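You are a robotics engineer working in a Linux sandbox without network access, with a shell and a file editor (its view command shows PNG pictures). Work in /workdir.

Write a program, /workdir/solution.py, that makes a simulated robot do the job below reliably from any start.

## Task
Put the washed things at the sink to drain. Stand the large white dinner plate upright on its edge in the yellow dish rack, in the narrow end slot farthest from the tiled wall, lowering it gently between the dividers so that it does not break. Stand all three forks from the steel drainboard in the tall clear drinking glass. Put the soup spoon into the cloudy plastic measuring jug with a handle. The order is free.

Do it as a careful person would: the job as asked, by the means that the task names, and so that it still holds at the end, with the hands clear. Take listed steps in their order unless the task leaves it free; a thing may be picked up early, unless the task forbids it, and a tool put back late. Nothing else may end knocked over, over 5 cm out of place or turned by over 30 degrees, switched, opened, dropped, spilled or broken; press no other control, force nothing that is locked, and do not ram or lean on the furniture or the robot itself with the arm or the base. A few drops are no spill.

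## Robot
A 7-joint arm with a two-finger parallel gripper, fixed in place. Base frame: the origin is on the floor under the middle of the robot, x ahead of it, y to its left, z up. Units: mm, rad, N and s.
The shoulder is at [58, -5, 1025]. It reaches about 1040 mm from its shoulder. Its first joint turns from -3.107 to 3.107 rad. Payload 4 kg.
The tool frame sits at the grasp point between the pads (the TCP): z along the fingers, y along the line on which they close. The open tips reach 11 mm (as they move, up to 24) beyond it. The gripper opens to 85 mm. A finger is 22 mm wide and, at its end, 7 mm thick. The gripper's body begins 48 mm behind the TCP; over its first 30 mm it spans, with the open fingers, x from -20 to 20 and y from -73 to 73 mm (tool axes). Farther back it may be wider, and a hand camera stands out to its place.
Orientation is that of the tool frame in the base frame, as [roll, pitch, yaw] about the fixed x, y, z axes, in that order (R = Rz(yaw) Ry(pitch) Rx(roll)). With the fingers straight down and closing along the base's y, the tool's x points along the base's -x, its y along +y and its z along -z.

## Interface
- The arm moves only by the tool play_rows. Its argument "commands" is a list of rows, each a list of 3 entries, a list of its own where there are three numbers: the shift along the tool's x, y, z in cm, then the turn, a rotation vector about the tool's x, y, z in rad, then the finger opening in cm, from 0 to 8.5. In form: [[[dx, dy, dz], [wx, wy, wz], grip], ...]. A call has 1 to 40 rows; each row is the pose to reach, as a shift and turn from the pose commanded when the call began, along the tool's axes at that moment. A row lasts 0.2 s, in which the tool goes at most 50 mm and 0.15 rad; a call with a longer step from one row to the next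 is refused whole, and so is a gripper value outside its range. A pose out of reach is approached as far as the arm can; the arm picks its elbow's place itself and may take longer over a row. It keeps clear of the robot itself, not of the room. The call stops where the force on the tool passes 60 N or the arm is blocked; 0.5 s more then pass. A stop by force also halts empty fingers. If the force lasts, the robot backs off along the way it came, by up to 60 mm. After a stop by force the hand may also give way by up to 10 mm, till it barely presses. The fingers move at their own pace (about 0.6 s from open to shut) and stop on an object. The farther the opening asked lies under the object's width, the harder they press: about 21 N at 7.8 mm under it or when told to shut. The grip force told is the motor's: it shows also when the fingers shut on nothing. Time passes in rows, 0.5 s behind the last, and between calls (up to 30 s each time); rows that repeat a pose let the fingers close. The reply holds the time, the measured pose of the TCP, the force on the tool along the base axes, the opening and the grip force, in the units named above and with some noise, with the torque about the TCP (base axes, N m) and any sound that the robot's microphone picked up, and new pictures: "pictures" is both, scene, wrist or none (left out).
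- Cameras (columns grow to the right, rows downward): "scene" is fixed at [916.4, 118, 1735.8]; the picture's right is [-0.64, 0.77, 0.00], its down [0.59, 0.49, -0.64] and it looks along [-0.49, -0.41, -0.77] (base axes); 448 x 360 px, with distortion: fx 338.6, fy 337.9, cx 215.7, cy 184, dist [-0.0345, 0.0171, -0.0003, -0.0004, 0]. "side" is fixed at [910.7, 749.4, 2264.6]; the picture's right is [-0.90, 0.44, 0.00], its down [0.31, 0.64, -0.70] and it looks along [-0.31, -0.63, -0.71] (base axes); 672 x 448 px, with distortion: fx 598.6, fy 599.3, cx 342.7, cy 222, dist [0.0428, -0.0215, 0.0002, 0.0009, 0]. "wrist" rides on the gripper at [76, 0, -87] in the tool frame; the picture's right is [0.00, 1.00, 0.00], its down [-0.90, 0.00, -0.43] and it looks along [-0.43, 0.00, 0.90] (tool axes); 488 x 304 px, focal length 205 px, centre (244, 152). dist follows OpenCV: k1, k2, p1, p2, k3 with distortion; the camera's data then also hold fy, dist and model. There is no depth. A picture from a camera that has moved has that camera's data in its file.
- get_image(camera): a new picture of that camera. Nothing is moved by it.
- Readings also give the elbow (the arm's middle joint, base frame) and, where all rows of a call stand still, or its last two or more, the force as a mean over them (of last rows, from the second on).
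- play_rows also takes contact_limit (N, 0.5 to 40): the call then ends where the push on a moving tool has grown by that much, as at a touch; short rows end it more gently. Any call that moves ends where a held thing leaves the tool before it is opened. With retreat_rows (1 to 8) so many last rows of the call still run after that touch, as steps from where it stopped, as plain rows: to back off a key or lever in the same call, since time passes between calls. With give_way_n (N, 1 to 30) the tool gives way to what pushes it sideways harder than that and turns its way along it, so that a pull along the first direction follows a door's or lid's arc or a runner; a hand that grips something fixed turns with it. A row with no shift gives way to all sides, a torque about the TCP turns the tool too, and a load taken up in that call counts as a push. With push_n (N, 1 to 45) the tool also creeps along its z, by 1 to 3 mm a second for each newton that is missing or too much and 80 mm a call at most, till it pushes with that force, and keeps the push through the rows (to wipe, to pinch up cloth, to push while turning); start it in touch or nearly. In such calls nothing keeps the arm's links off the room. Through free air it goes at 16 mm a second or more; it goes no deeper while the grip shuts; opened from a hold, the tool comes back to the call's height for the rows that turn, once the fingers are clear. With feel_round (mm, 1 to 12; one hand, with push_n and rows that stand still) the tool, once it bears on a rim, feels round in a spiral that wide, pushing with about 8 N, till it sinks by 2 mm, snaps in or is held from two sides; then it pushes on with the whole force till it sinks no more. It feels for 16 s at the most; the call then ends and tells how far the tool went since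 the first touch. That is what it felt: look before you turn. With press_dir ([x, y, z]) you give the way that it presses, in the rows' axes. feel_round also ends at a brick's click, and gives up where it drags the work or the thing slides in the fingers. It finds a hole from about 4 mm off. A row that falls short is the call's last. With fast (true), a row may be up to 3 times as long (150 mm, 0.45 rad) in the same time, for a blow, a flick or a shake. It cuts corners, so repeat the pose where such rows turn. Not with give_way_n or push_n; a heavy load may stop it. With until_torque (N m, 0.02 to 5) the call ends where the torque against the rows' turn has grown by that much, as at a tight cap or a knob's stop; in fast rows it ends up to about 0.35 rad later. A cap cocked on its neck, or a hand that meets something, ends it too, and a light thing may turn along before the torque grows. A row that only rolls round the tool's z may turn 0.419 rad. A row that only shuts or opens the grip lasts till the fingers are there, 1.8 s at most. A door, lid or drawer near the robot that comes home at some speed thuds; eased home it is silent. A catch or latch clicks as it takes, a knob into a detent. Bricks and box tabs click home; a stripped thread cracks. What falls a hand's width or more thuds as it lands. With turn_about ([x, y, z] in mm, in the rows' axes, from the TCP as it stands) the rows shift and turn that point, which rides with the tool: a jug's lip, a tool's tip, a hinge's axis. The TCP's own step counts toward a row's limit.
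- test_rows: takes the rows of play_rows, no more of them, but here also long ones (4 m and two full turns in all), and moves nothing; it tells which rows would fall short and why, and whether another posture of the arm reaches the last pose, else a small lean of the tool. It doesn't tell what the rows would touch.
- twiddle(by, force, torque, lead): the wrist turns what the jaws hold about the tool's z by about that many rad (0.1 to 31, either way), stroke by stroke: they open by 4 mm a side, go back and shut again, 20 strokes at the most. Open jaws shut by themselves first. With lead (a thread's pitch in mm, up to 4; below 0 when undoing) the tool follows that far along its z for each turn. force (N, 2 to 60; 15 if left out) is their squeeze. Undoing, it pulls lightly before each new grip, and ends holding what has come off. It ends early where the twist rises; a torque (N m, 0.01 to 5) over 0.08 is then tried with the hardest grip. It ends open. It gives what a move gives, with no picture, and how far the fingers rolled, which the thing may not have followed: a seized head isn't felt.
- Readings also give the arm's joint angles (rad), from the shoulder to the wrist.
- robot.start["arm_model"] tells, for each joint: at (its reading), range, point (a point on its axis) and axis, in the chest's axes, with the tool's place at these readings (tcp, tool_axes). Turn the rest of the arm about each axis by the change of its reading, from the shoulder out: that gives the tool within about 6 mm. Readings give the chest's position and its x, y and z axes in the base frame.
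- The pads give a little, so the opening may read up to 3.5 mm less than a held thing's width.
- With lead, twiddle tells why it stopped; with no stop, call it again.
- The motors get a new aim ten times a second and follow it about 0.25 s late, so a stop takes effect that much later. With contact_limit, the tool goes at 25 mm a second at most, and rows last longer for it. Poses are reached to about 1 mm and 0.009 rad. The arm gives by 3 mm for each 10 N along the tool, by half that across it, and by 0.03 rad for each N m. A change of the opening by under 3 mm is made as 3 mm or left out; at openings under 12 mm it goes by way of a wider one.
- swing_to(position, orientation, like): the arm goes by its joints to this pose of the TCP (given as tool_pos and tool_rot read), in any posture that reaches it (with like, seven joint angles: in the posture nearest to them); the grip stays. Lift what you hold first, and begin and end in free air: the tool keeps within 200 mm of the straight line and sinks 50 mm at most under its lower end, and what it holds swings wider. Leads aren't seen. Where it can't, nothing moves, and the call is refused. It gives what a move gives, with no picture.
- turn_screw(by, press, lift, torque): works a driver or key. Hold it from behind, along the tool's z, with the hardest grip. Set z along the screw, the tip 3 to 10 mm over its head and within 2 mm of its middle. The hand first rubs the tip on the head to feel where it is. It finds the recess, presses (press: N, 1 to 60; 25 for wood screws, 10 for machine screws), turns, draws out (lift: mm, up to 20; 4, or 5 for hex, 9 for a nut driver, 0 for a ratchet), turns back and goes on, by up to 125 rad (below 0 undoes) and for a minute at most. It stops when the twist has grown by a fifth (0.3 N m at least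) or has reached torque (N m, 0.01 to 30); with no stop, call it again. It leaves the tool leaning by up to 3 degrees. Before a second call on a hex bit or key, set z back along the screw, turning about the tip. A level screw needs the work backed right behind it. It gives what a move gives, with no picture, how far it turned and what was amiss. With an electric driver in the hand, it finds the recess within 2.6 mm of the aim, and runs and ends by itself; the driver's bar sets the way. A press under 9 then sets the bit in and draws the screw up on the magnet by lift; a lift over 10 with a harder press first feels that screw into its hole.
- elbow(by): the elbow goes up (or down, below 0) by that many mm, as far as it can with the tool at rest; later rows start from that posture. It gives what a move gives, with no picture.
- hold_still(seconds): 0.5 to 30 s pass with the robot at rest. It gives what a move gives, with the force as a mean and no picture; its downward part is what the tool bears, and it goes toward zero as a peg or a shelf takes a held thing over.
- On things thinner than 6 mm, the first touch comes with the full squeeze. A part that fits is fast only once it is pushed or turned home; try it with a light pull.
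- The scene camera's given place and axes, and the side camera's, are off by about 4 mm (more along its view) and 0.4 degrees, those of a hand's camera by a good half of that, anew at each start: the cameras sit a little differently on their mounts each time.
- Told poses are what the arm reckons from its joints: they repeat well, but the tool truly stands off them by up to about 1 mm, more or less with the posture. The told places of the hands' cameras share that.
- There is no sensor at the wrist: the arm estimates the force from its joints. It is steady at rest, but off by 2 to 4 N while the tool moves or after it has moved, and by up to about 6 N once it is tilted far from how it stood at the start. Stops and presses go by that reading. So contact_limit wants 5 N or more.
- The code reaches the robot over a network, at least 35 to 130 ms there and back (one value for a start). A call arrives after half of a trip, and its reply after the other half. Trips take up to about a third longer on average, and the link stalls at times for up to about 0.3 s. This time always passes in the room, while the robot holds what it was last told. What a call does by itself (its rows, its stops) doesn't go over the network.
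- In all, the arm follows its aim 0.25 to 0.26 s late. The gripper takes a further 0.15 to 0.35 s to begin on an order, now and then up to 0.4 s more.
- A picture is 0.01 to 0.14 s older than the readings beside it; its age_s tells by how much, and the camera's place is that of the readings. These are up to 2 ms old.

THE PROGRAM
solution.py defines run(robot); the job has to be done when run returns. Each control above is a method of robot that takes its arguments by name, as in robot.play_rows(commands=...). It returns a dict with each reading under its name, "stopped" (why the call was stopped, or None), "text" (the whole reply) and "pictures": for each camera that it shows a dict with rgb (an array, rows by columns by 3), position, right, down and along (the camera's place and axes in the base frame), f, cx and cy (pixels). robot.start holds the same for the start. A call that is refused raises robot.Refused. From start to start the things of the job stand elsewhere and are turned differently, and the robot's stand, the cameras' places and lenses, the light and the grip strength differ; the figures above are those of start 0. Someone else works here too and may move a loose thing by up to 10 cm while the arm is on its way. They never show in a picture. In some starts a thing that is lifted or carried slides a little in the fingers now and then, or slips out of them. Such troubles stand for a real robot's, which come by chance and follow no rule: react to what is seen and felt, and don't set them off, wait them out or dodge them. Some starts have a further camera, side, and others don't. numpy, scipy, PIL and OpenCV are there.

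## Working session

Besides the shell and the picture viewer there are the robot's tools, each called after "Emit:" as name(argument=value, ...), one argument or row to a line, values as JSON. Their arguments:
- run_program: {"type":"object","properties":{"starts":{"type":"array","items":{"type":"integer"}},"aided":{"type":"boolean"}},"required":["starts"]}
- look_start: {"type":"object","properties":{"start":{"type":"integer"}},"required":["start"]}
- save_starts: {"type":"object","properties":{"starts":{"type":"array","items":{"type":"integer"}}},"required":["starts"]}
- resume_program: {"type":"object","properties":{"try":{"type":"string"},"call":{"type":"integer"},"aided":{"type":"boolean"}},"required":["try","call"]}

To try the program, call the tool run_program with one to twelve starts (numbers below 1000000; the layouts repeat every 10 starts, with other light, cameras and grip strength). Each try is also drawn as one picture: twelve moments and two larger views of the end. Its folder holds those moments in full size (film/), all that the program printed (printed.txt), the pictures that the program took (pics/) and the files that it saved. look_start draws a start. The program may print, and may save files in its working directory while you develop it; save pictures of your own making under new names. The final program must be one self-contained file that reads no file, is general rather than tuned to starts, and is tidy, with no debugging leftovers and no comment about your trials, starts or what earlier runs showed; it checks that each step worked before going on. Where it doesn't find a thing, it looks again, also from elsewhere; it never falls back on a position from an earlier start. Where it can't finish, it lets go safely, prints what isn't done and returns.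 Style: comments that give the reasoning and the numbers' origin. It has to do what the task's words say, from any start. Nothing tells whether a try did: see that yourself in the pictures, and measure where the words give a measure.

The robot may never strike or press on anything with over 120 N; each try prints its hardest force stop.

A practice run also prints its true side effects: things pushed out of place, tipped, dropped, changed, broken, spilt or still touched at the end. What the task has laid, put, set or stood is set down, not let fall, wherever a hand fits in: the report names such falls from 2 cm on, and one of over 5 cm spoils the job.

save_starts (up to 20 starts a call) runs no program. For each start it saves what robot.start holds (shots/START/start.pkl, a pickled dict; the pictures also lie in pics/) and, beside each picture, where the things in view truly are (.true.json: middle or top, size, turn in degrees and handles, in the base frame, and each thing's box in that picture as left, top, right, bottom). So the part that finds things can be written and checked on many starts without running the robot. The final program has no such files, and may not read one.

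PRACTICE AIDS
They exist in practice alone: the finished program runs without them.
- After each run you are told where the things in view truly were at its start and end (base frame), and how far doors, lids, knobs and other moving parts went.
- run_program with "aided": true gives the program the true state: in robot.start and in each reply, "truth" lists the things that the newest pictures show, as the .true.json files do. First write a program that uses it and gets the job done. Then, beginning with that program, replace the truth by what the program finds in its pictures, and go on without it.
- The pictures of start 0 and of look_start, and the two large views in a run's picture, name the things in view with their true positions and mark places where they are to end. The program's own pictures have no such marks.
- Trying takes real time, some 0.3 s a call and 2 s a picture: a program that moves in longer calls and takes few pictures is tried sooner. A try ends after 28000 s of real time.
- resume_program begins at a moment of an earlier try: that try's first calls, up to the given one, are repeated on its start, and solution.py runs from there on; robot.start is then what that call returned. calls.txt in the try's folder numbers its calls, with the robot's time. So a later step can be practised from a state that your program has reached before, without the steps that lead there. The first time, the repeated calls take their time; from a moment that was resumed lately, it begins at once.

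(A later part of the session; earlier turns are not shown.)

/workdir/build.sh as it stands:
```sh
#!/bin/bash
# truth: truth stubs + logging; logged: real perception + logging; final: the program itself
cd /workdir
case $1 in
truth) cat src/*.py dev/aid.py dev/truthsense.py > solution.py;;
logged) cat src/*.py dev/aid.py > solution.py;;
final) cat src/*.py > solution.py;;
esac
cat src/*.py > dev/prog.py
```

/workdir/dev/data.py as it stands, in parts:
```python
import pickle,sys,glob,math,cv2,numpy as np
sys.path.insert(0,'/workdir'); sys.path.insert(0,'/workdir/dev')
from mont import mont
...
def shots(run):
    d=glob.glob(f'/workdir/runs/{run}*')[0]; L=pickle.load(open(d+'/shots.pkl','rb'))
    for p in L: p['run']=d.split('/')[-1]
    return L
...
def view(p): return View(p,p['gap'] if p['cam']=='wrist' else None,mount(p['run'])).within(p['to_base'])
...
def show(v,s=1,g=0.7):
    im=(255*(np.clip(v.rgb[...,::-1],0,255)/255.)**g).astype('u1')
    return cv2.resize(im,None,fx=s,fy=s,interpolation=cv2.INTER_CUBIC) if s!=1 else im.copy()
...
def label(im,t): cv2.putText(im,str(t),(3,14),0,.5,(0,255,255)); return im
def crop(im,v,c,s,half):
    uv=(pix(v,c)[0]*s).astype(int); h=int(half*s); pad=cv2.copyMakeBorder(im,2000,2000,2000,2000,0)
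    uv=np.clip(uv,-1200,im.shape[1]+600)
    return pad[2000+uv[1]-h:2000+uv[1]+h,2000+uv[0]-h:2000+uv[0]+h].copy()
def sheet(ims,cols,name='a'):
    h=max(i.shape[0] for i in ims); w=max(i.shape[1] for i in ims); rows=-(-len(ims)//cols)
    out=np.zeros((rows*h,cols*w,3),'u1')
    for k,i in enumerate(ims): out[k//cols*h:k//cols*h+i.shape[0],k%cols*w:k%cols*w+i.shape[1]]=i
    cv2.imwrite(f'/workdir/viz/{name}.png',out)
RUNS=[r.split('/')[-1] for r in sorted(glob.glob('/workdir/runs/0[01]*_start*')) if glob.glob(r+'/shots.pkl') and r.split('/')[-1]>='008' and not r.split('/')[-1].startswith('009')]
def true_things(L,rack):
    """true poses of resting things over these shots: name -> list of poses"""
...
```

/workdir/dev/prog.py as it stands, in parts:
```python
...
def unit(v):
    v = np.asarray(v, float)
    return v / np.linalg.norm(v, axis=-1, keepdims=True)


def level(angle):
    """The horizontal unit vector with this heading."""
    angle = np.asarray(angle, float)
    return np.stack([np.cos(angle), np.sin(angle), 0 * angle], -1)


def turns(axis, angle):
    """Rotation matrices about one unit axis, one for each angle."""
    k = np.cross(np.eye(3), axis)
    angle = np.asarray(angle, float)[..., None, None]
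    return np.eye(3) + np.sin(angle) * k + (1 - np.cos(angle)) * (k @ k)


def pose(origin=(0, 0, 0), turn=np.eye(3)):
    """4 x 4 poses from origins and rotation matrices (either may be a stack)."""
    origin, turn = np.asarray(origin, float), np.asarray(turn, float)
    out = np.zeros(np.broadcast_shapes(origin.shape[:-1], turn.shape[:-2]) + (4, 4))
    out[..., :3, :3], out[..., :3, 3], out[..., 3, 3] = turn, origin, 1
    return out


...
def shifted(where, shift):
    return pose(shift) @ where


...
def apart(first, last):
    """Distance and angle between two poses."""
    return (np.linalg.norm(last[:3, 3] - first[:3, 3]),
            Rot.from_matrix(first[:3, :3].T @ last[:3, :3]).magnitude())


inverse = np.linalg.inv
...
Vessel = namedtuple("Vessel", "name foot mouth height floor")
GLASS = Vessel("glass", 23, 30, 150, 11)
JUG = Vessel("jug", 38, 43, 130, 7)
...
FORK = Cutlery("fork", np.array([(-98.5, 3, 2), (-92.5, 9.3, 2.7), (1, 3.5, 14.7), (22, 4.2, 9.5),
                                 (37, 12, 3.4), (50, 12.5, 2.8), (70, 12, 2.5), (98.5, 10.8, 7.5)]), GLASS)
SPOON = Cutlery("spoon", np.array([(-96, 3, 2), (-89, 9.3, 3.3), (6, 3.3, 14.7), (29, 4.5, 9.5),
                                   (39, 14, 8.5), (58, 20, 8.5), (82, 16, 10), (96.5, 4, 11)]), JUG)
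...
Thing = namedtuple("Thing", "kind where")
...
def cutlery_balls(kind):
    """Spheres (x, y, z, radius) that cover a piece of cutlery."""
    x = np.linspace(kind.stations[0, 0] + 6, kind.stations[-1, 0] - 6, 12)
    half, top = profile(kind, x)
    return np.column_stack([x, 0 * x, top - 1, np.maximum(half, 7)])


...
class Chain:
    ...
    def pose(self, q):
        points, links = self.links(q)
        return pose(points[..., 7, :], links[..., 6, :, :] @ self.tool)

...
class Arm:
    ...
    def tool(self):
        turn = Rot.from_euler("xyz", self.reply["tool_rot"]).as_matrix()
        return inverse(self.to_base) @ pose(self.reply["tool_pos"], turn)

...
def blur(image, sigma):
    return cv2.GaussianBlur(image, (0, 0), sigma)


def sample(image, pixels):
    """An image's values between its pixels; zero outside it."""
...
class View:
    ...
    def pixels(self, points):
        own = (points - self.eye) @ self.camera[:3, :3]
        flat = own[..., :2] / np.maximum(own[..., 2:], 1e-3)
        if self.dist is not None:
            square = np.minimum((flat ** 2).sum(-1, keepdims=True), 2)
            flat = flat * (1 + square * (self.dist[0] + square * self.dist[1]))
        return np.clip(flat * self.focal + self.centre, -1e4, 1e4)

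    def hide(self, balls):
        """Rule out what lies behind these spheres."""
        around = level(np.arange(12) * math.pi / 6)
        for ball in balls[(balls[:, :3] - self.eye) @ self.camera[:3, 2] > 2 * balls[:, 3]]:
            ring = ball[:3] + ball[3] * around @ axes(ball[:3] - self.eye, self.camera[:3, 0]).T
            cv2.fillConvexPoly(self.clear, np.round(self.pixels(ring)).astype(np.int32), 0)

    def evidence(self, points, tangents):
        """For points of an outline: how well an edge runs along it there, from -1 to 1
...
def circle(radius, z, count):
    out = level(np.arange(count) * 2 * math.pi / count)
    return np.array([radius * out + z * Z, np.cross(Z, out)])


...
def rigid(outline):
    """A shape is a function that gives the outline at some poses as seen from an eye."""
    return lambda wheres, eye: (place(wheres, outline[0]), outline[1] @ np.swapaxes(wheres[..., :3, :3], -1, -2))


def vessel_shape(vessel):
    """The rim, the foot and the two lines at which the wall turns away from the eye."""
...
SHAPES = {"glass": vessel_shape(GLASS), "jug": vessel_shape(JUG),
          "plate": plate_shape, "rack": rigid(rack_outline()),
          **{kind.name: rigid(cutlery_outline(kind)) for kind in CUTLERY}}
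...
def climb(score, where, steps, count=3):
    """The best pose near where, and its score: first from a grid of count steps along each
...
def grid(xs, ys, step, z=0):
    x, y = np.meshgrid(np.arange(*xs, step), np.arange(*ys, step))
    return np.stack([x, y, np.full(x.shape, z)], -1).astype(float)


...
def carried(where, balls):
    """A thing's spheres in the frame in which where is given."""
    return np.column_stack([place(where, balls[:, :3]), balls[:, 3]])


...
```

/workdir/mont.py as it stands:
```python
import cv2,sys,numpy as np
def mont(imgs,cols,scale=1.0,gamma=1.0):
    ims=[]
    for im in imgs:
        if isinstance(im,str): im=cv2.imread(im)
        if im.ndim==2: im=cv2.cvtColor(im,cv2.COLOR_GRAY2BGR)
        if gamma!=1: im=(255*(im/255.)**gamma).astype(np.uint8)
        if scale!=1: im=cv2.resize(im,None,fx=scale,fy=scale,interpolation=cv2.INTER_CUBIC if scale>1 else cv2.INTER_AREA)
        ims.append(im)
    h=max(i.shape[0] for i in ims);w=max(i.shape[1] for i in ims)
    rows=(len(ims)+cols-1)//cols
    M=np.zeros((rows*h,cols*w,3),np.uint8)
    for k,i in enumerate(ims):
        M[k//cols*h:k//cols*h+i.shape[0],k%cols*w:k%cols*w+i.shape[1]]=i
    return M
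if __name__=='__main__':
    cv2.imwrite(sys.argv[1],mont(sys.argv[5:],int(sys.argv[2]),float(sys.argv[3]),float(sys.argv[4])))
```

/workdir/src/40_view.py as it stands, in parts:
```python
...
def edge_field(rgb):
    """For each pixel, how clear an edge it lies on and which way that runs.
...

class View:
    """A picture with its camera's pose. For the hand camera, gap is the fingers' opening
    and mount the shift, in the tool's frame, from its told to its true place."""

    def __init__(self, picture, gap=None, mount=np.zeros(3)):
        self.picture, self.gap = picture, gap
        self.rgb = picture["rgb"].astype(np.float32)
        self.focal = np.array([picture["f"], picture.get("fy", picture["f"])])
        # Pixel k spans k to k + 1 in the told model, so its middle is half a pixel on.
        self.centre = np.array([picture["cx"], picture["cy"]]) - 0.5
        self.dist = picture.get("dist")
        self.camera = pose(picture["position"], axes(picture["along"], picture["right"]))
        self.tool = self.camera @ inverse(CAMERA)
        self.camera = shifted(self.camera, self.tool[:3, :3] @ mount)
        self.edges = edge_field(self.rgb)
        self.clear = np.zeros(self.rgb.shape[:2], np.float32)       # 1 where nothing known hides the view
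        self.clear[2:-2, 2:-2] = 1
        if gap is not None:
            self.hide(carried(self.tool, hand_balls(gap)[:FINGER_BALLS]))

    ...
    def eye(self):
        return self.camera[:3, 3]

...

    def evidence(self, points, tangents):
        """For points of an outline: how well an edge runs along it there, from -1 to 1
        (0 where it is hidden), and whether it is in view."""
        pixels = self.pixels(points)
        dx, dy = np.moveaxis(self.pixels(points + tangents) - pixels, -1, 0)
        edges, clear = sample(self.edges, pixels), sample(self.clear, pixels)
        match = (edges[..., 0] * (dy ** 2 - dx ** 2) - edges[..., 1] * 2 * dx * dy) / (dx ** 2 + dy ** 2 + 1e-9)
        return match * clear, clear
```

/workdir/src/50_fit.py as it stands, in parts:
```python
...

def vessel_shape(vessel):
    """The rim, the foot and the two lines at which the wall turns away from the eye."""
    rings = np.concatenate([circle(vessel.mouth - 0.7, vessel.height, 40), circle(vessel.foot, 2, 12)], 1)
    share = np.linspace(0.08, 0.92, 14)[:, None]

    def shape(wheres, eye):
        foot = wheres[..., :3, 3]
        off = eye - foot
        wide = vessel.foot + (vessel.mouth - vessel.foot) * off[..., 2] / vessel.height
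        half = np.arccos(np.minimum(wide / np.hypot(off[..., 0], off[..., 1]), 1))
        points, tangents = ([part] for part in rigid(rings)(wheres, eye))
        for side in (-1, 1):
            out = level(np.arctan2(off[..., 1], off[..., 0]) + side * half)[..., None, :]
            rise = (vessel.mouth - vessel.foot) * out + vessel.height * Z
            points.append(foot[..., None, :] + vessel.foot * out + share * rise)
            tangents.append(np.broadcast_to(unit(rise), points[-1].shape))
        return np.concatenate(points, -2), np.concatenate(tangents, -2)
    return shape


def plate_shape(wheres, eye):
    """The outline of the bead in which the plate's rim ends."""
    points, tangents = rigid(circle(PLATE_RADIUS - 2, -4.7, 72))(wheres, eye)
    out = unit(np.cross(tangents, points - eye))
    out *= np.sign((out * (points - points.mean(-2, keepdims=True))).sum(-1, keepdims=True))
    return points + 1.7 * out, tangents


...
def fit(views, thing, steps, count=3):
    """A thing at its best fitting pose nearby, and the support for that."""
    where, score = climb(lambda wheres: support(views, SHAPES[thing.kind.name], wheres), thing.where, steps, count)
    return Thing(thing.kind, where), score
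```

View /workdir/viz/a.png

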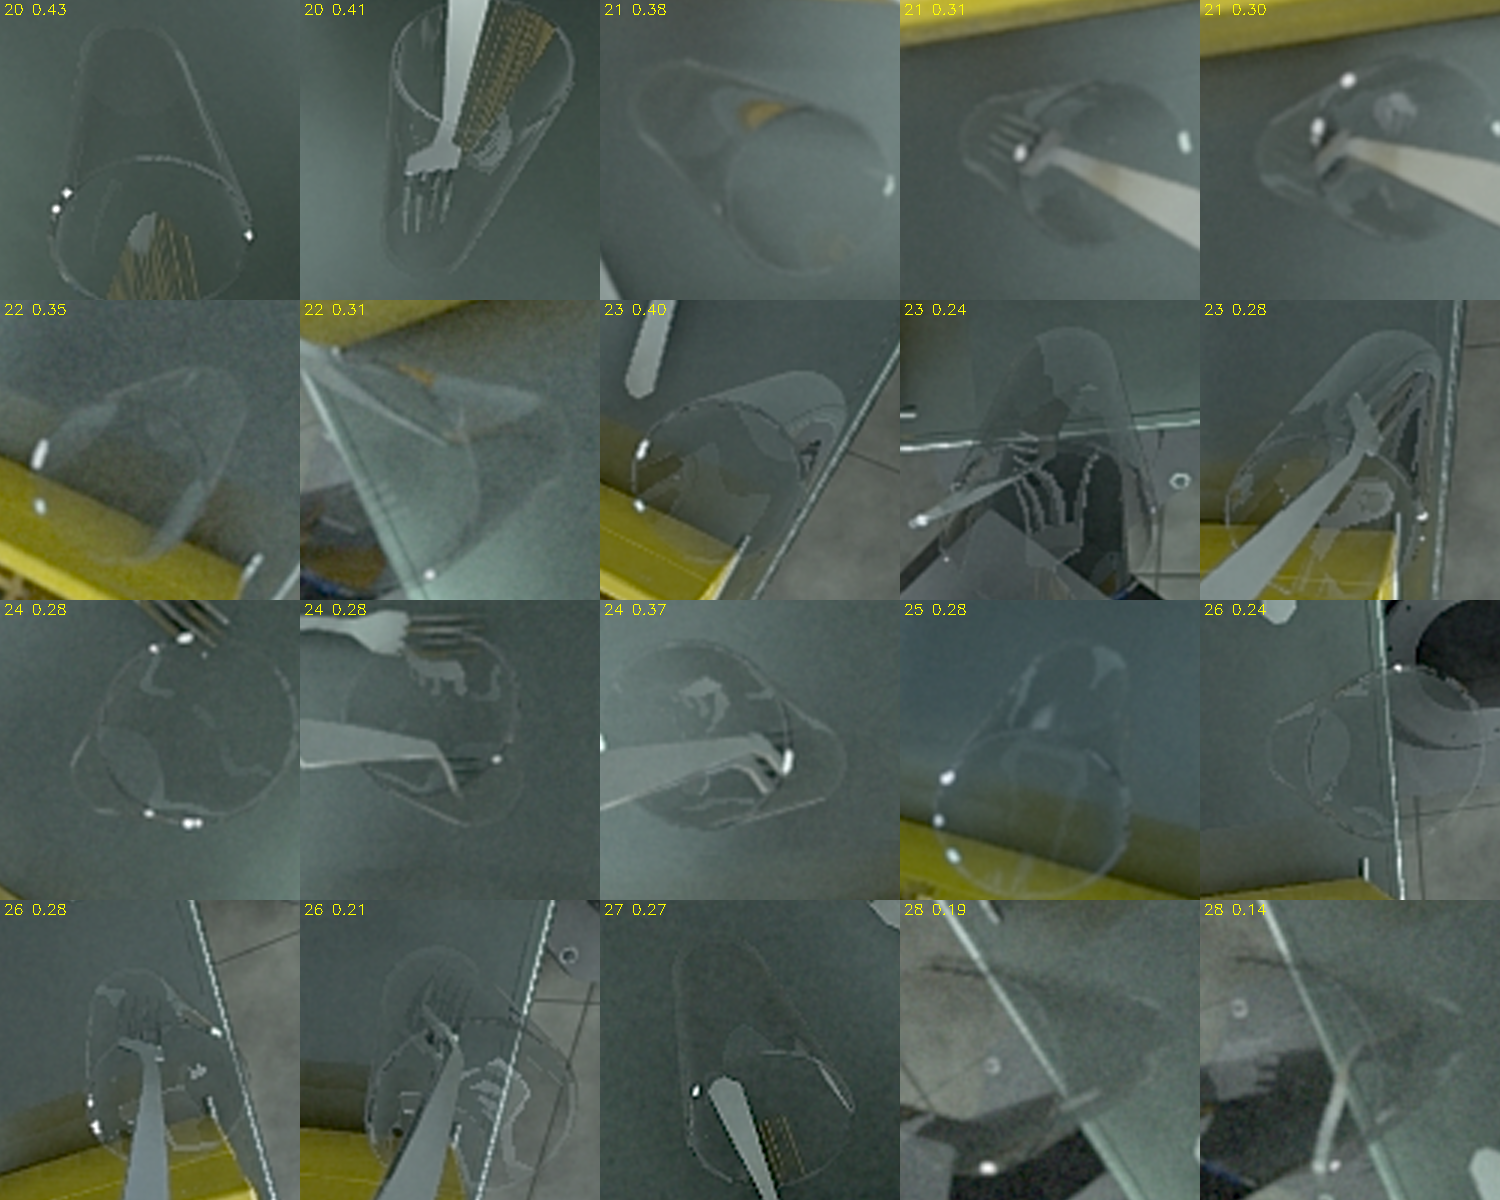

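```bash
cd /workdir && cat > dev/g1.py <<'EOF'
import sys,time,pickle; sys.path.insert(0,'/workdir/dev')
from data import *
D=[]
for r in RUNS:
    L=shots(r)
    for p in L:
        if p['tag'] in('survey','stow/peer','stow'):
            T=true_things([p],p['to_base']).get('glass')
            if not T: continue
            w=T[0]; v=view(p)
            if p['held']: v.hide(carried(v.tool@p['held'][1],cutlery_balls(FORK)))
            seen=v.evidence(*SHAPES['glass'](w,v.eye))[1].mean()
            if seen>0.7:
                v.picture=None; v.rgb=v.rgb.astype('u1'); v.edges=v.edges.astype('f2'); v.clear=v.clear.astype('u1')
                D.append((r,p['tag'],p['stowed']['glass'],v,w))
pickle.dump(D,open('/workdir/dev/glass.pkl','wb')); print(len(D))
EOF
python dev/g1.py; ls -la dev/glass.pkl
cat > t.py <<'EOF'
import sys,time; sys.path.insert(0,'dev')
from data import *
D=pickle.load(open('dev/glass.pkl','rb'))
D=[d for d in D if d[1]!='stow'][::2]
N=16
def bank(rgb,along,across,k,around,even=1.0,gk=2):
    im=np.sqrt(rgb.astype('f4')+4).mean(2)
    r=int(3*along)+1; y,x=np.mgrid[-r:r+1,-r:r+1]
    E=[]
    for a in np.arange(N)*math.pi/N:
        s,t=x*math.cos(a)+y*math.sin(a),(y*math.cos(a)-x*math.sin(a))/across
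        g=np.exp(-.5*((s/along)**2+t**2))
        odd=t*g; ev=(t**2-(t**2*g).sum()/g.sum())*g
        E.append(cv2.filter2D(im,-1,(odd/np.linalg.norm(odd)).astype('f4'))**2+even*cv2.filter2D(im,-1,(ev/np.linalg.norm(ev)).astype('f4'))**2)
    E=np.stack(E,-1)
    grain=np.percentile(E[::3,::3],50)
    m=E.mean(-1)
    F=E/(E+k*(blur(m,around) if around else m)[...,None]+gk*grain)
    return F-blur(F.mean(-1),4)[...,None]
def ev(v,F,P,T):
    px=v.pixels(P); d=v.pixels(P+T)-px
    a=np.round(np.arctan2(d[...,1],d[...,0])/math.pi*N).astype(int)%N
    c=sample(v.clear,px); px=np.clip(px,0,(486,302)); px[...,1]+=304*a
    return sample(F,px)*c,c
def test(make):
    out=[]
    rng=np.random.default_rng(0)
    for r,tag,n,v,w in D:
        v.clear=v.clear.astype('f4')
        if make:
            F=np.ascontiguousarray(np.moveaxis(make(v.rgb),-1,0)).reshape(-1,488); f=lambda P,T:ev(v,F,P,T)
        else: v.edges=v.edges.astype('f4'); f=v.evidence
        def sc(W):
            m,c=f(*SHAPES['glass'](W,v.eye)); return m.mean(-1)/(c.mean(-1)+.25)
        g,s=climb(sc,w,(1,1,0,0,0,0),7)
        G=pose(grid((260,650),(-220,280),7).reshape(-1,3)); G=G[np.linalg.norm(G[:,:3,3]-w[:3,3],axis=1)>25]
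        a=sc(G); a=a[a!=0]
        out.append((s,np.percentile(a,99.5),a.std(),apart(g,w)[0]))
    out=np.array(out); ratio=out[:,0]/out[:,1]; ratio2=out[:,0]/np.percentile(out[:,1],80)
    return f'true {np.percentile(out[:,0],[0,10,50]).round(2)} false {np.percentile(out[:,1],[50,100]).round(2)} ratio {np.percentile(ratio2,[5,20,50]).round(2)} err {np.percentile(out[:,3],[50,90]).round(1)}'
if __name__=='__main__':
  print(len(D),test(None))
  for args in [(2,1,1,2),(3,1,1,2),(4,1,1,2),(3,.8,1,2),(3,1.3,1,2),(3,1,1,0),(3,1,0,0),(3,1,0,0,1,6),(3,1,2,2),(3,1,1,2,0),(3,1,1,2,3),(3,1,1,2,1,1),(3,1,1,2,1,4)]:
    print(args,test(lambda rgb:bank(rgb,*args)),flush=True)
EOF
time python t.py
```

```text
298
-rw-r--r-- 1 agent agent 353903035 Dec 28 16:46 dev/glass.pkl
133 true [0.03 0.23 0.32] false [0.16 0.21] ratio [1.03 1.47 1.77] err [2.1 3.6]
(2, 1, 1, 2) true [0.12 0.17 0.23] false [0.1  0.13] ratio [1.41 1.83 2.16] err [1.6 3.1]
(3, 1, 1, 2) true [0.13 0.19 0.26] false [0.11 0.14] ratio [1.51 1.85 2.19] err [1.7 3.3]
(4, 1, 1, 2) true [0.13 0.21 0.27] false [0.11 0.15] ratio [1.51 1.87 2.18] err [1.5 3.1]
(3, 0.8, 1, 2) true [0.14 0.21 0.27] false [0.1  0.15] ratio [1.58 1.98 2.37] err [1.4 3. ]
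(3, 1.3, 1, 2) true [0.11 0.17 0.23] false [0.1  0.15] ratio [1.36 1.62 1.99] err [1.7 3.4]
(3, 1, 1, 0) true [0.12 0.18 0.23] false [0.1  0.13] ratio [1.49 1.86 2.14] err [1.7 3.2]
(3, 1, 0, 0) true [0.13 0.18 0.23] false [0.09 0.13] ratio [1.55 1.95 2.28] err [1.9 3.1]
(3, 1, 0, 0, 1, 6) true [0.12 0.2  0.26] false [0.1  0.15] ratio [1.54 1.9  2.24] err [1.8 2.9]
(3, 1, 2, 2) true [0.1  0.17 0.23] false [0.09 0.13] ratio [1.53 1.89 2.27] err [1.6 3.2]
(3, 1, 1, 2, 0) true [0.12 0.18 0.24] false [0.1  0.13] ratio [1.43 1.8  2.21] err [1.9 3.5]
Still running in the background as job /tmp/bash_jobs.1000/23e74cb2e738 (pid 3577).
```

```bash
cd /workdir && kill -- -$(cat /tmp/bash_jobs.1000/23e74cb2e738/pid); sed -i 's/G=pose(grid((260,650),(-220,280),7)/G=pose(grid((260,650),(-220,280),11)/' t.py && cp t.py dev/g2.py && cat > t2.py <<'EOF'
import sys; sys.path.insert(0,'dev')
from g2 import *
for args in eval(sys.argv[1]):
    print(args,test(lambda rgb:bank(rgb,*args)),flush=True)
EOF
export OMP_NUM_THREADS=1 OPENBLAS_NUM_THREADS=1; (python t2.py "[(3,.8,1,2),(3,.6,1,2),(4,.6,1,2),(5,.7,1,2),(4,.7,0,0,1,4),(4,.7,.5,1,1,3)]" & python t2.py "[(4,.7,1,2),(4,.7,1,2,3),(4,.7,1,2,1,1),(4,.7,1,2,1,4),(4,.7,.5,4,2,3),(4,.7,0,0,2,8)]"; wait)
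```

```text
(3, 0.8, 1, 2) true [0.14 0.21 0.27] false [0.1  0.14] ratio [1.59 1.99 2.38] err [1.4 3. ]
(4, 0.7, 1, 2) true [0.14 0.22 0.29] false [0.11 0.14] ratio [1.68 2.02 2.42] err [1.4 2.9]
(4, 0.7, 1, 2, 3) true [0.16 0.23 0.29] false [0.11 0.16] ratio [1.65 2.08 2.41] err [1.5 2.8]
(3, 0.6, 1, 2) true [0.12 0.22 0.28] false [0.1  0.13] ratio [1.62 2.11 2.49] err [1.5 3. ]
(4, 0.7, 1, 2, 1, 1) true [0.14 0.22 0.29] false [0.11 0.15] ratio [1.67 2.01 2.41] err [1.4 3. ]
(4, 0.6, 1, 2) true [0.14 0.22 0.29] false [0.11 0.14] ratio [1.69 2.09 2.47] err [1.5 2.9]
(4, 0.7, 1, 2, 1, 4) true [0.14 0.21 0.29] false [0.1  0.15] ratio [1.63 2.01 2.4 ] err [1.4 3. ]
(5, 0.7, 1, 2) true [0.16 0.22 0.29] false [0.11 0.15] ratio [1.66 1.93 2.33] err [1.4 2.8]
(4, 0.7, 0.5, 4, 2, 3) true [0.17 0.24 0.3 ] false [0.12 0.16] ratio [1.61 1.99 2.32] err [1.5 2.9]
(4, 0.7, 0, 0, 1, 4) true [0.16 0.22 0.28] false [0.1  0.15] ratio [1.7  2.1  2.48] err [1.5 3. ]
(4, 0.7, 0, 0, 2, 8) true [0.15 0.22 0.29] false [0.11 0.17] ratio [1.6  2.02 2.37] err [1.5 3. ]
(4, 0.7, 0.5, 1, 1, 3) true [0.16 0.22 0.29] false [0.11 0.15] ratio [1.65 2.01 2.35] err [1.4 2.9]bash: kill: (-3577) - No such process
```

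```bash
cd /workdir && cat > t2.py <<'EOF'
import sys; sys.path.insert(0,'dev')
from g2 import *
V=[]
for r,tag,n,v,w in D:
    v.clear=v.clear.astype('f4'); v.edges=None
    V.append((v,w,np.ascontiguousarray(np.moveaxis(bank(v.rgb,4,.65,0,0,1,4),-1,0)).reshape(-1,488).astype('f2')))
def meanscore(shapes,part):
    tot=np.zeros(len(shapes))
    for v,w,F in V:
        F=F.astype('f4')
        for k,sh in enumerate(shapes):
            P,T=sh(w,v.eye); m,c=ev(v,F,P[part],T[part]); tot[k]+=m.mean()
    return tot/len(V)
rs=np.arange(27,33.1,1); zs=np.arange(144,157,2)
print('rim',rs,zs); print(meanscore([rigid(circle(r,z,40)) for z in zs for r in rs],slice(None)).reshape(len(zs),-1).round(2))
rs=np.arange(18,28.1,1); zs=np.arange(-2,16,2)
print('foot',rs,zs); print(meanscore([rigid(circle(r,z,40)) for z in zs for r in rs],slice(None)).reshape(len(zs),-1).round(2))
fs=np.arange(20,27.1,1); ms=np.arange(27,33.1,1)
print('sides',fs,ms); print(meanscore([vessel_shape(Vessel('g',f,m,150,11)) for m in ms for f in fs],slice(52,None)).reshape(len(ms),-1).round(2))
# by position on the ring relative to the eye
for r,z in((29.3,150),(23,2)):
    tot=np.zeros(12)
    for v,w,F in V:
        off=v.eye-w[:3,3]; P,T=rigid(circle(r,z,48))(w@pose(turn=turns(Z,math.atan2(off[1],off[0]))),None); tot+=ev(v,F.astype('f4'),P,T)[0].reshape(12,4).mean(1)
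    print(z,(tot/len(V)).round(2))
tot=np.zeros(14)
for v,w,F in V:
    P,T=SHAPES['glass'](w,v.eye); tot+=ev(v,F.astype('f4'),P[52:],T[52:])[0].reshape(2,14).mean(0)
print((tot/len(V)).round(2))
EOF
python t2.py
```

```text
rim [27. 28. 29. 30. 31. 32. 33.] [144 146 148 150 152 154 156]
[[ 0.13  0.15  0.16  0.15  0.12  0.07  0.02]
 [ 0.16  0.2   0.21  0.18  0.12  0.05  0.01]
 [ 0.19  0.23  0.24  0.2   0.13  0.05 -0.01]
 [ 0.19  0.23  0.24  0.21  0.13  0.04 -0.02]
 [ 0.17  0.2   0.2   0.17  0.12  0.05 -0.01]
 [ 0.13  0.13  0.13  0.12  0.1   0.06  0.02]
 [ 0.08  0.08  0.08  0.08  0.07  0.06  0.04]]
foot [18. 19. 20. 21. 22. 23. 24. 25. 26. 27. 28.] [-2  0  2  4  6  8 10 12 14]
[[0.09 0.11 0.13 0.15 0.16 0.16 0.15 0.12 0.08 0.05 0.01]
 [0.09 0.11 0.13 0.15 0.17 0.18 0.16 0.13 0.1  0.05 0.01]
 [0.08 0.11 0.13 0.16 0.18 0.18 0.17 0.14 0.1  0.06 0.02]
 [0.07 0.11 0.14 0.17 0.18 0.19 0.17 0.15 0.11 0.06 0.02]
 [0.07 0.1  0.14 0.17 0.18 0.18 0.17 0.15 0.11 0.07 0.03]
 [0.06 0.1  0.14 0.17 0.18 0.18 0.17 0.14 0.12 0.08 0.04]
 [0.06 0.09 0.13 0.16 0.17 0.17 0.16 0.14 0.12 0.09 0.05]
 [0.05 0.08 0.12 0.15 0.16 0.16 0.15 0.14 0.12 0.09 0.06]
 [0.05 0.07 0.1  0.13 0.15 0.15 0.15 0.14 0.12 0.1  0.07]]
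sides [20. 21. 22. 23. 24. 25. 26. 27.] [27. 28. 29. 30. 31. 32. 33.]
[[0.35 0.37 0.39 0.39 0.39 0.38 0.35 0.32]
 [0.37 0.39 0.4  0.41 0.41 0.39 0.36 0.32]
 [0.38 0.4  0.42 0.43 0.42 0.39 0.35 0.3 ]
 [0.39 0.41 0.42 0.42 0.41 0.37 0.32 0.26]
 [0.39 0.4  0.41 0.4  0.37 0.33 0.26 0.19]
 [0.37 0.38 0.38 0.35 0.31 0.25 0.18 0.11]
 [0.34 0.34 0.33 0.3  0.25 0.19 0.12 0.05]]
150 [0.25 0.34 0.36 0.27 0.13 0.08 0.11 0.16 0.24 0.29 0.33 0.26]
2 [0.2  0.27 0.38 0.14 0.07 0.06 0.03 0.07 0.1  0.37 0.3  0.21]
[0.46 0.46 0.45 0.44 0.44 0.44 0.43 0.42 0.42 0.41 0.4  0.39 0.37 0.35]
```

```bash
cd /workdir && python - <<'EOF'
import re
p='src/40_view.py'; s=open(p).read()
s=s.replace('''class View:
    """A picture with''','''SLANTS = 16


def line_field(rgb):
    """For each of SLANTS directions and each pixel, how clear a faint line or step runs there.

    The glass's outline is often weaker than the grain. Filters drawn out along the line
    (4 pixels by 0.65) bring it out; a strong edge counts no more than a faint, sure one."""
    image = np.sqrt(rgb + 4).mean(2)
    y, x = np.mgrid[-12:13, -12:13]
    energies = []
    for cos, sin, _ in level(np.arange(SLANTS) * math.pi / SLANTS):
        along, across = (x * cos + y * sin) / 4, (y * cos - x * sin) / 0.65
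        bell = np.exp(-(along ** 2 + across ** 2) / 2)
        kernels = across * bell, (across ** 2 - np.average(across ** 2, weights=bell)) * bell
        energies.append(sum(cv2.filter2D(image, -1, kernel / np.linalg.norm(kernel)) ** 2 for kernel in kernels))
    field = np.array(energies)
    field /= field + 4 * np.median(field[:, ::3, ::3]) + 1e-6
    return 1.5 * (field - blur(field.mean(0), 4))


class View:
    """A picture with''')
s=s.replace('''        self.edges = edge_field(self.rgb)
''','''        self.edges, self.lines = edge_field(self.rgb), line_field(self.rgb)
''')
s=s.replace('''    def evidence(self, points, tangents):
        """For points of an outline: how well an edge runs along it there, from -1 to 1
        (0 where it is hidden), and whether it is in view."""
        pixels = self.pixels(points)
        dx, dy = np.moveaxis(self.pixels(points + tangents) - pixels, -1, 0)
        edges, clear = sample(self.edges, pixels), sample(self.clear, pixels)
        match = (edges[..., 0] * (dy ** 2 - dx ** 2) - edges[..., 1] * 2 * dx * dy) / (dx ** 2 + dy ** 2 + 1e-9)
        return match * clear, clear
''','''    def evidence(self, points, tangents, faint=False):
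        """For points of an outline: how well an edge runs along it there, from -1 to 1
        (0 where it is hidden), and whether it is in view."""
        pixels = self.pixels(points)
        dx, dy = np.moveaxis(self.pixels(points + tangents) - pixels, -1, 0)
        clear = sample(self.clear, pixels)
        if faint:
            height, width = self.clear.shape
            pixels[..., 1] += np.round(np.arctan2(dy, dx) * SLANTS / math.pi) % SLANTS * height
            return sample(self.lines.reshape(-1, width), pixels) * clear, clear
        edges = sample(self.edges, pixels)
        match = (edges[..., 0] * (dy ** 2 - dx ** 2) - edges[..., 1] * 2 * dx * dy) / (dx ** 2 + dy ** 2 + 1e-9)
        return match * clear, clear
''')
open(p,'w').write(s)
p='src/50_fit.py'; s=open(p).read()
a=s.index('def vessel_shape'); b=s.index('def plate_shape')
s=s[:a]+'''def vessel_shape(vessel):
    """What shows best of a clear vessel: the near sides of its rim and its foot, and the
    two lines at which its wall turns away from the eye."""
    arcs = [(vessel.mouth - 1.2, vessel.height - 1, np.linspace(-2.2, 2.2, 24)),
            (vessel.foot, 4, np.linspace(-1.6, 1.6, 10))]
    share = np.linspace(0.06, 0.92, 14)[:, None]

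    def shape(wheres, eye):
        foot = wheres[..., None, :3, 3]
        off = eye - foot
        facing = np.arctan2(off[..., 1], off[..., 0])
        points, tangents = [], []
        for radius, z, angles in arcs:
            points.append(foot + radius * level(facing + angles) + z * Z)
            tangents.append(level(facing + angles + math.pi / 2))
        wide = vessel.foot + (vessel.mouth - vessel.foot) * off[..., 2] / vessel.height
        half = np.arccos(np.minimum(wide / np.hypot(off[..., 0], off[..., 1]), 1))
        for out in (level(facing - half), level(facing + half)):
            rise = (vessel.mouth - 0.6 - vessel.foot) * out + vessel.height * Z
            points.append(foot + vessel.foot * out + share * rise)
            tangents.append(np.broadcast_to(unit(rise), points[-1].shape))
        return np.concatenate(points, -2), np.concatenate(tangents, -2), True
    return shape


'''+s[b:]
open(p,'w').write(s)
EOF
./build.sh truth; rm dev/glass.pkl
cat > t.py <<'EOF'
import sys,time; sys.path.insert(0,'dev')
from data import *
rows={}
for r in RUNS:
    L=shots(r); k=0; stage=0
    for p in L:
        if not p['tag'].startswith('stow'): continue
        if p['tag']=='stow/peer': stage=0; name='glass' if p['held'][0]=='fork' else 'jug'
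        else: stage+=1
        T=true_things([p],p['to_base']).get(name)
        if not T or stage==1: continue
        w=T[0]; v=view(p); ves=GLASS if name=='glass' else JUG
        if p['held']: v.hide(carried(v.tool@p['held'][1],cutlery_balls(FORK if name=='glass' else SPOON)))
        g,s=fit([v],Thing(ves,w),(1.5,1.5,0,0,0,0),5)
        seen=v.evidence(*SHAPES[name](w,v.eye))[1].mean()
        rng=np.random.default_rng(0)
        false=[fit([v],Thing(ves,shifted(w,level(a)*rng.uniform(30,100))),(1.5,1.5,0,0,0,0),5)[1] for a in rng.uniform(0,6.28,10)]
        off=v.eye-w[:3,3]-75*Z
        rows.setdefault((name,stage),[]).append((s,max(false),seen,np.linalg.norm(g.where[:3,3]-w[:3,3]),math.degrees(math.atan2(np.hypot(*off[:2]),off[2])),p['stowed'][name]))
for k,R in sorted(rows.items()):
    R=np.array(R); print(k,len(R),'true',np.percentile(R[:,0],[0,10,50,100]).round(2),'false',np.percentile(R[:,1],[50,90,100]).round(2),'seen',np.percentile(R[:,2],[0,50]).round(2),'err',np.percentile(R[:,3],[50,90,100]).round(1),'slant',np.percentile(R[:,4],[0,50,100]).round())
EOF
time python t.py
```

```text
('glass', 0) 28 true [0.27 0.38 0.51 0.74] false [0.2  0.28 0.32] seen [1. 1.] err [1.7 2.8 3.5] slant [13. 18. 36.]
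('glass', 2) 28 true [0.   0.   0.25 0.34] false [0.12 0.17 0.21] seen [0.  0.1] err [4.  8.9 8.9] slant [25. 26. 32.]
('glass', 3) 28 true [0.14 0.2  0.4  0.49] false [0.17 0.26 0.3 ] seen [0.35 0.55] err [2.8 4.6 6.4] slant [33. 34. 47.]
('glass', 4) 28 true [0.13 0.2  0.36 0.5 ] false [0.2  0.3  0.31] seen [0.58 0.85] err [3.4 5.6 7.3] slant [41. 44. 65.]
('glass', 5) 28 true [0.2  0.24 0.42 0.52] false [0.19 0.26 0.29] seen [0.45 0.94] err [2.1 5.6 7.8] slant [39. 41. 53.]
('jug', 0) 12 true [0.16 0.34 0.43 0.54] false [0.2  0.29 0.37] seen [0.92 1.  ] err [1.9 4.  4.4] slant [ 6. 23. 30.]
('jug', 2) 12 true [0.   0.   0.09 0.42] false [0.11 0.16 0.16] seen [0.   0.04] err [6.6 8.9 8.9] slant [21. 27. 38.]
('jug', 3) 11 true [0.13 0.17 0.33 0.43] false [0.18 0.2  0.21] seen [0.23 0.46] err [1.9 3.5 3.8] slant [28. 33. 48.]
('jug', 4) 11 true [0.22 0.31 0.34 0.39] false [0.17 0.27 0.27] seen [0.61 0.68] err [1.9 3.5 4. ] slant [35. 41. 63.]
('jug', 5) 11 true [0.28 0.29 0.42 0.53] false [0.2  0.21 0.22] seen [0.52 0.9 ] err [1.9 3.1 4. ] slant [35. 39. 53.]
real	1m43.620s
user	1m40.655s
sys	0m2.852s
```

```bash
cd /workdir && cat > t.py <<'EOF'
import sys,time; sys.path.insert(0,'dev')
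from data import *
S.line_field=lambda rgb:None
V=[];ims=[]
for r in RUNS:
    L=shots(r)
    for p in L:
        if p['tag'] not in('survey','stow/peer'): continue
        T=true_things([p],p['to_base']).get('jug')
        if not T: continue
        w=T[0]; v=view(p)
        if v.evidence(*SHAPES['jug'](w,v.eye)[:2])[1].mean()>.9:
            if len(V)%6==0 or p['tag']=='stow/peer': ims.append(label(crop(show(v,2,.6),v,w[:3,3]+80*Z,2,62),r[-2:]+p['tag'][:4]))
            v.rgb=v.picture=None; V.append((v,w))
sheet(ims[:30],6)
def meanscore(shapes,part):
    tot=np.zeros(len(shapes))
    for v,w in V:
        for k,sh in enumerate(shapes):
            P,T=sh(w,v.eye)[:2]; m,c=v.evidence(P[part],T[part]); tot[k]+=m.mean()
    return tot/len(V)
print(len(V))
rs=np.arange(38,46.1,1); zs=np.arange(124,137,2)
print('rim',rs,zs); print(meanscore([rigid(circle(r,z,40)) for z in zs for r in rs],slice(None)).reshape(len(zs),-1).round(2))
rs=np.arange(34,43.1,1); zs=np.arange(-2,12,2)
print('foot',rs,zs); print(meanscore([rigid(circle(r,z,40)) for z in zs for r in rs],slice(None)).reshape(len(zs),-1).round(2))
fs=np.arange(35,43.1,1); ms=np.arange(40,47.1,1)
print('sides',fs,ms); print(meanscore([vessel_shape(Vessel('g',f,m,130,11)) for m in ms for f in fs],slice(34,None)).reshape(len(ms),-1).round(2))
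for r,z in((42,130),(38,2)):
    tot=np.zeros(12)
    for v,w in V:
        off=v.eye-w[:3,3]; P,T=rigid(circle(r,z,48))(pose(w[:3,3],turns(Z,math.atan2(off[1],off[0]))),None); tot+=v.evidence(P,T)[0].reshape(12,4).mean(1)
    print(z,(tot/len(V)).round(2))
# mean brightness in the handle's plane
P=np.stack(np.meshgrid(np.arange(-70,120,1.),[0],np.arange(150,-5,-1.),indexing='ij'),-1)[:,0].swapaxes(0,1)
acc=0;n=0
for r in RUNS:
    for p in shots(r):
        if p['tag'] not in('survey',): continue
        T=true_things([p],p['to_base']).get('jug')
        if not T: continue
        w=T[0]; v=view(p); e=(inverse(w)@v.camera)[:3,3]
        if abs(e[1])<170: continue
        px=v.pixels(P@w[:3,:3].T+w[:3,3]); c=sample(v.clear,px); g=np.log(v.rgb.mean(2)+3); g=g-cv2.medianBlur((g*40).astype('u1'),41)/40
        acc=acc+sample(g.astype('f4'),px)*c; n=n+c
m=acc/(n+1e-3); cv2.imwrite('viz/b.png',cv2.resize(np.clip(128+m*400,0,255).astype('u1'),None,fx=4,fy=4))
EOF
time python t.py
```

```text
229
rim [38. 39. 40. 41. 42. 43. 44. 45. 46.] [124 126 128 130 132 134 136]
[[0.13 0.14 0.16 0.18 0.19 0.21 0.24 0.27 0.28]
 [0.13 0.16 0.18 0.21 0.25 0.29 0.32 0.35 0.36]
 [0.11 0.15 0.2  0.26 0.32 0.38 0.43 0.45 0.44]
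 [0.09 0.15 0.22 0.31 0.39 0.47 0.52 0.52 0.47]
 [0.1  0.16 0.24 0.34 0.43 0.49 0.52 0.5  0.44]
 [0.15 0.2  0.27 0.33 0.39 0.42 0.43 0.41 0.36]
 [0.19 0.23 0.26 0.29 0.3  0.31 0.31 0.29 0.26]]
foot [34. 35. 36. 37. 38. 39. 40. 41. 42. 43.] [-2  0  2  4  6  8 10]
[[0.3  0.35 0.38 0.39 0.39 0.36 0.32 0.26 0.2  0.14]
 [0.29 0.34 0.39 0.41 0.41 0.39 0.35 0.29 0.22 0.15]
 [0.27 0.33 0.38 0.41 0.42 0.4  0.36 0.31 0.24 0.17]
 [0.24 0.3  0.36 0.39 0.4  0.39 0.36 0.32 0.26 0.19]
 [0.21 0.27 0.32 0.36 0.37 0.37 0.35 0.31 0.27 0.21]
 [0.19 0.23 0.28 0.31 0.33 0.34 0.33 0.31 0.27 0.22]
 [0.16 0.2  0.23 0.26 0.29 0.3  0.3  0.29 0.26 0.23]]
sides [35. 36. 37. 38. 39. 40. 41. 42. 43.] [40. 41. 42. 43. 44. 45. 46. 47.]
[[0.38 0.41 0.44 0.46 0.48 0.49 0.49 0.47 0.46]
 [0.42 0.45 0.48 0.5  0.52 0.52 0.51 0.5  0.48]
 [0.46 0.49 0.52 0.54 0.55 0.55 0.54 0.52 0.49]
 [0.5  0.53 0.56 0.57 0.58 0.57 0.56 0.53 0.49]
 [0.52 0.56 0.59 0.6  0.6  0.58 0.56 0.53 0.49]
 [0.54 0.57 0.59 0.6  0.6  0.58 0.55 0.5  0.46]
 [0.54 0.57 0.58 0.58 0.58 0.56 0.52 0.47 0.42]
 [0.53 0.55 0.57 0.56 0.53 0.51 0.47 0.42 0.37]]
130 [0.47 0.35 0.41 0.41 0.43 0.38 0.31 0.26 0.35 0.39 0.49 0.47]
2 [0.68 0.64 0.59 0.24 0.04 0.27 0.18 0.07 0.26 0.62 0.71 0.7 ]
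real	0m42.828s
user	0m40.674s
sys	0m2.316s
```

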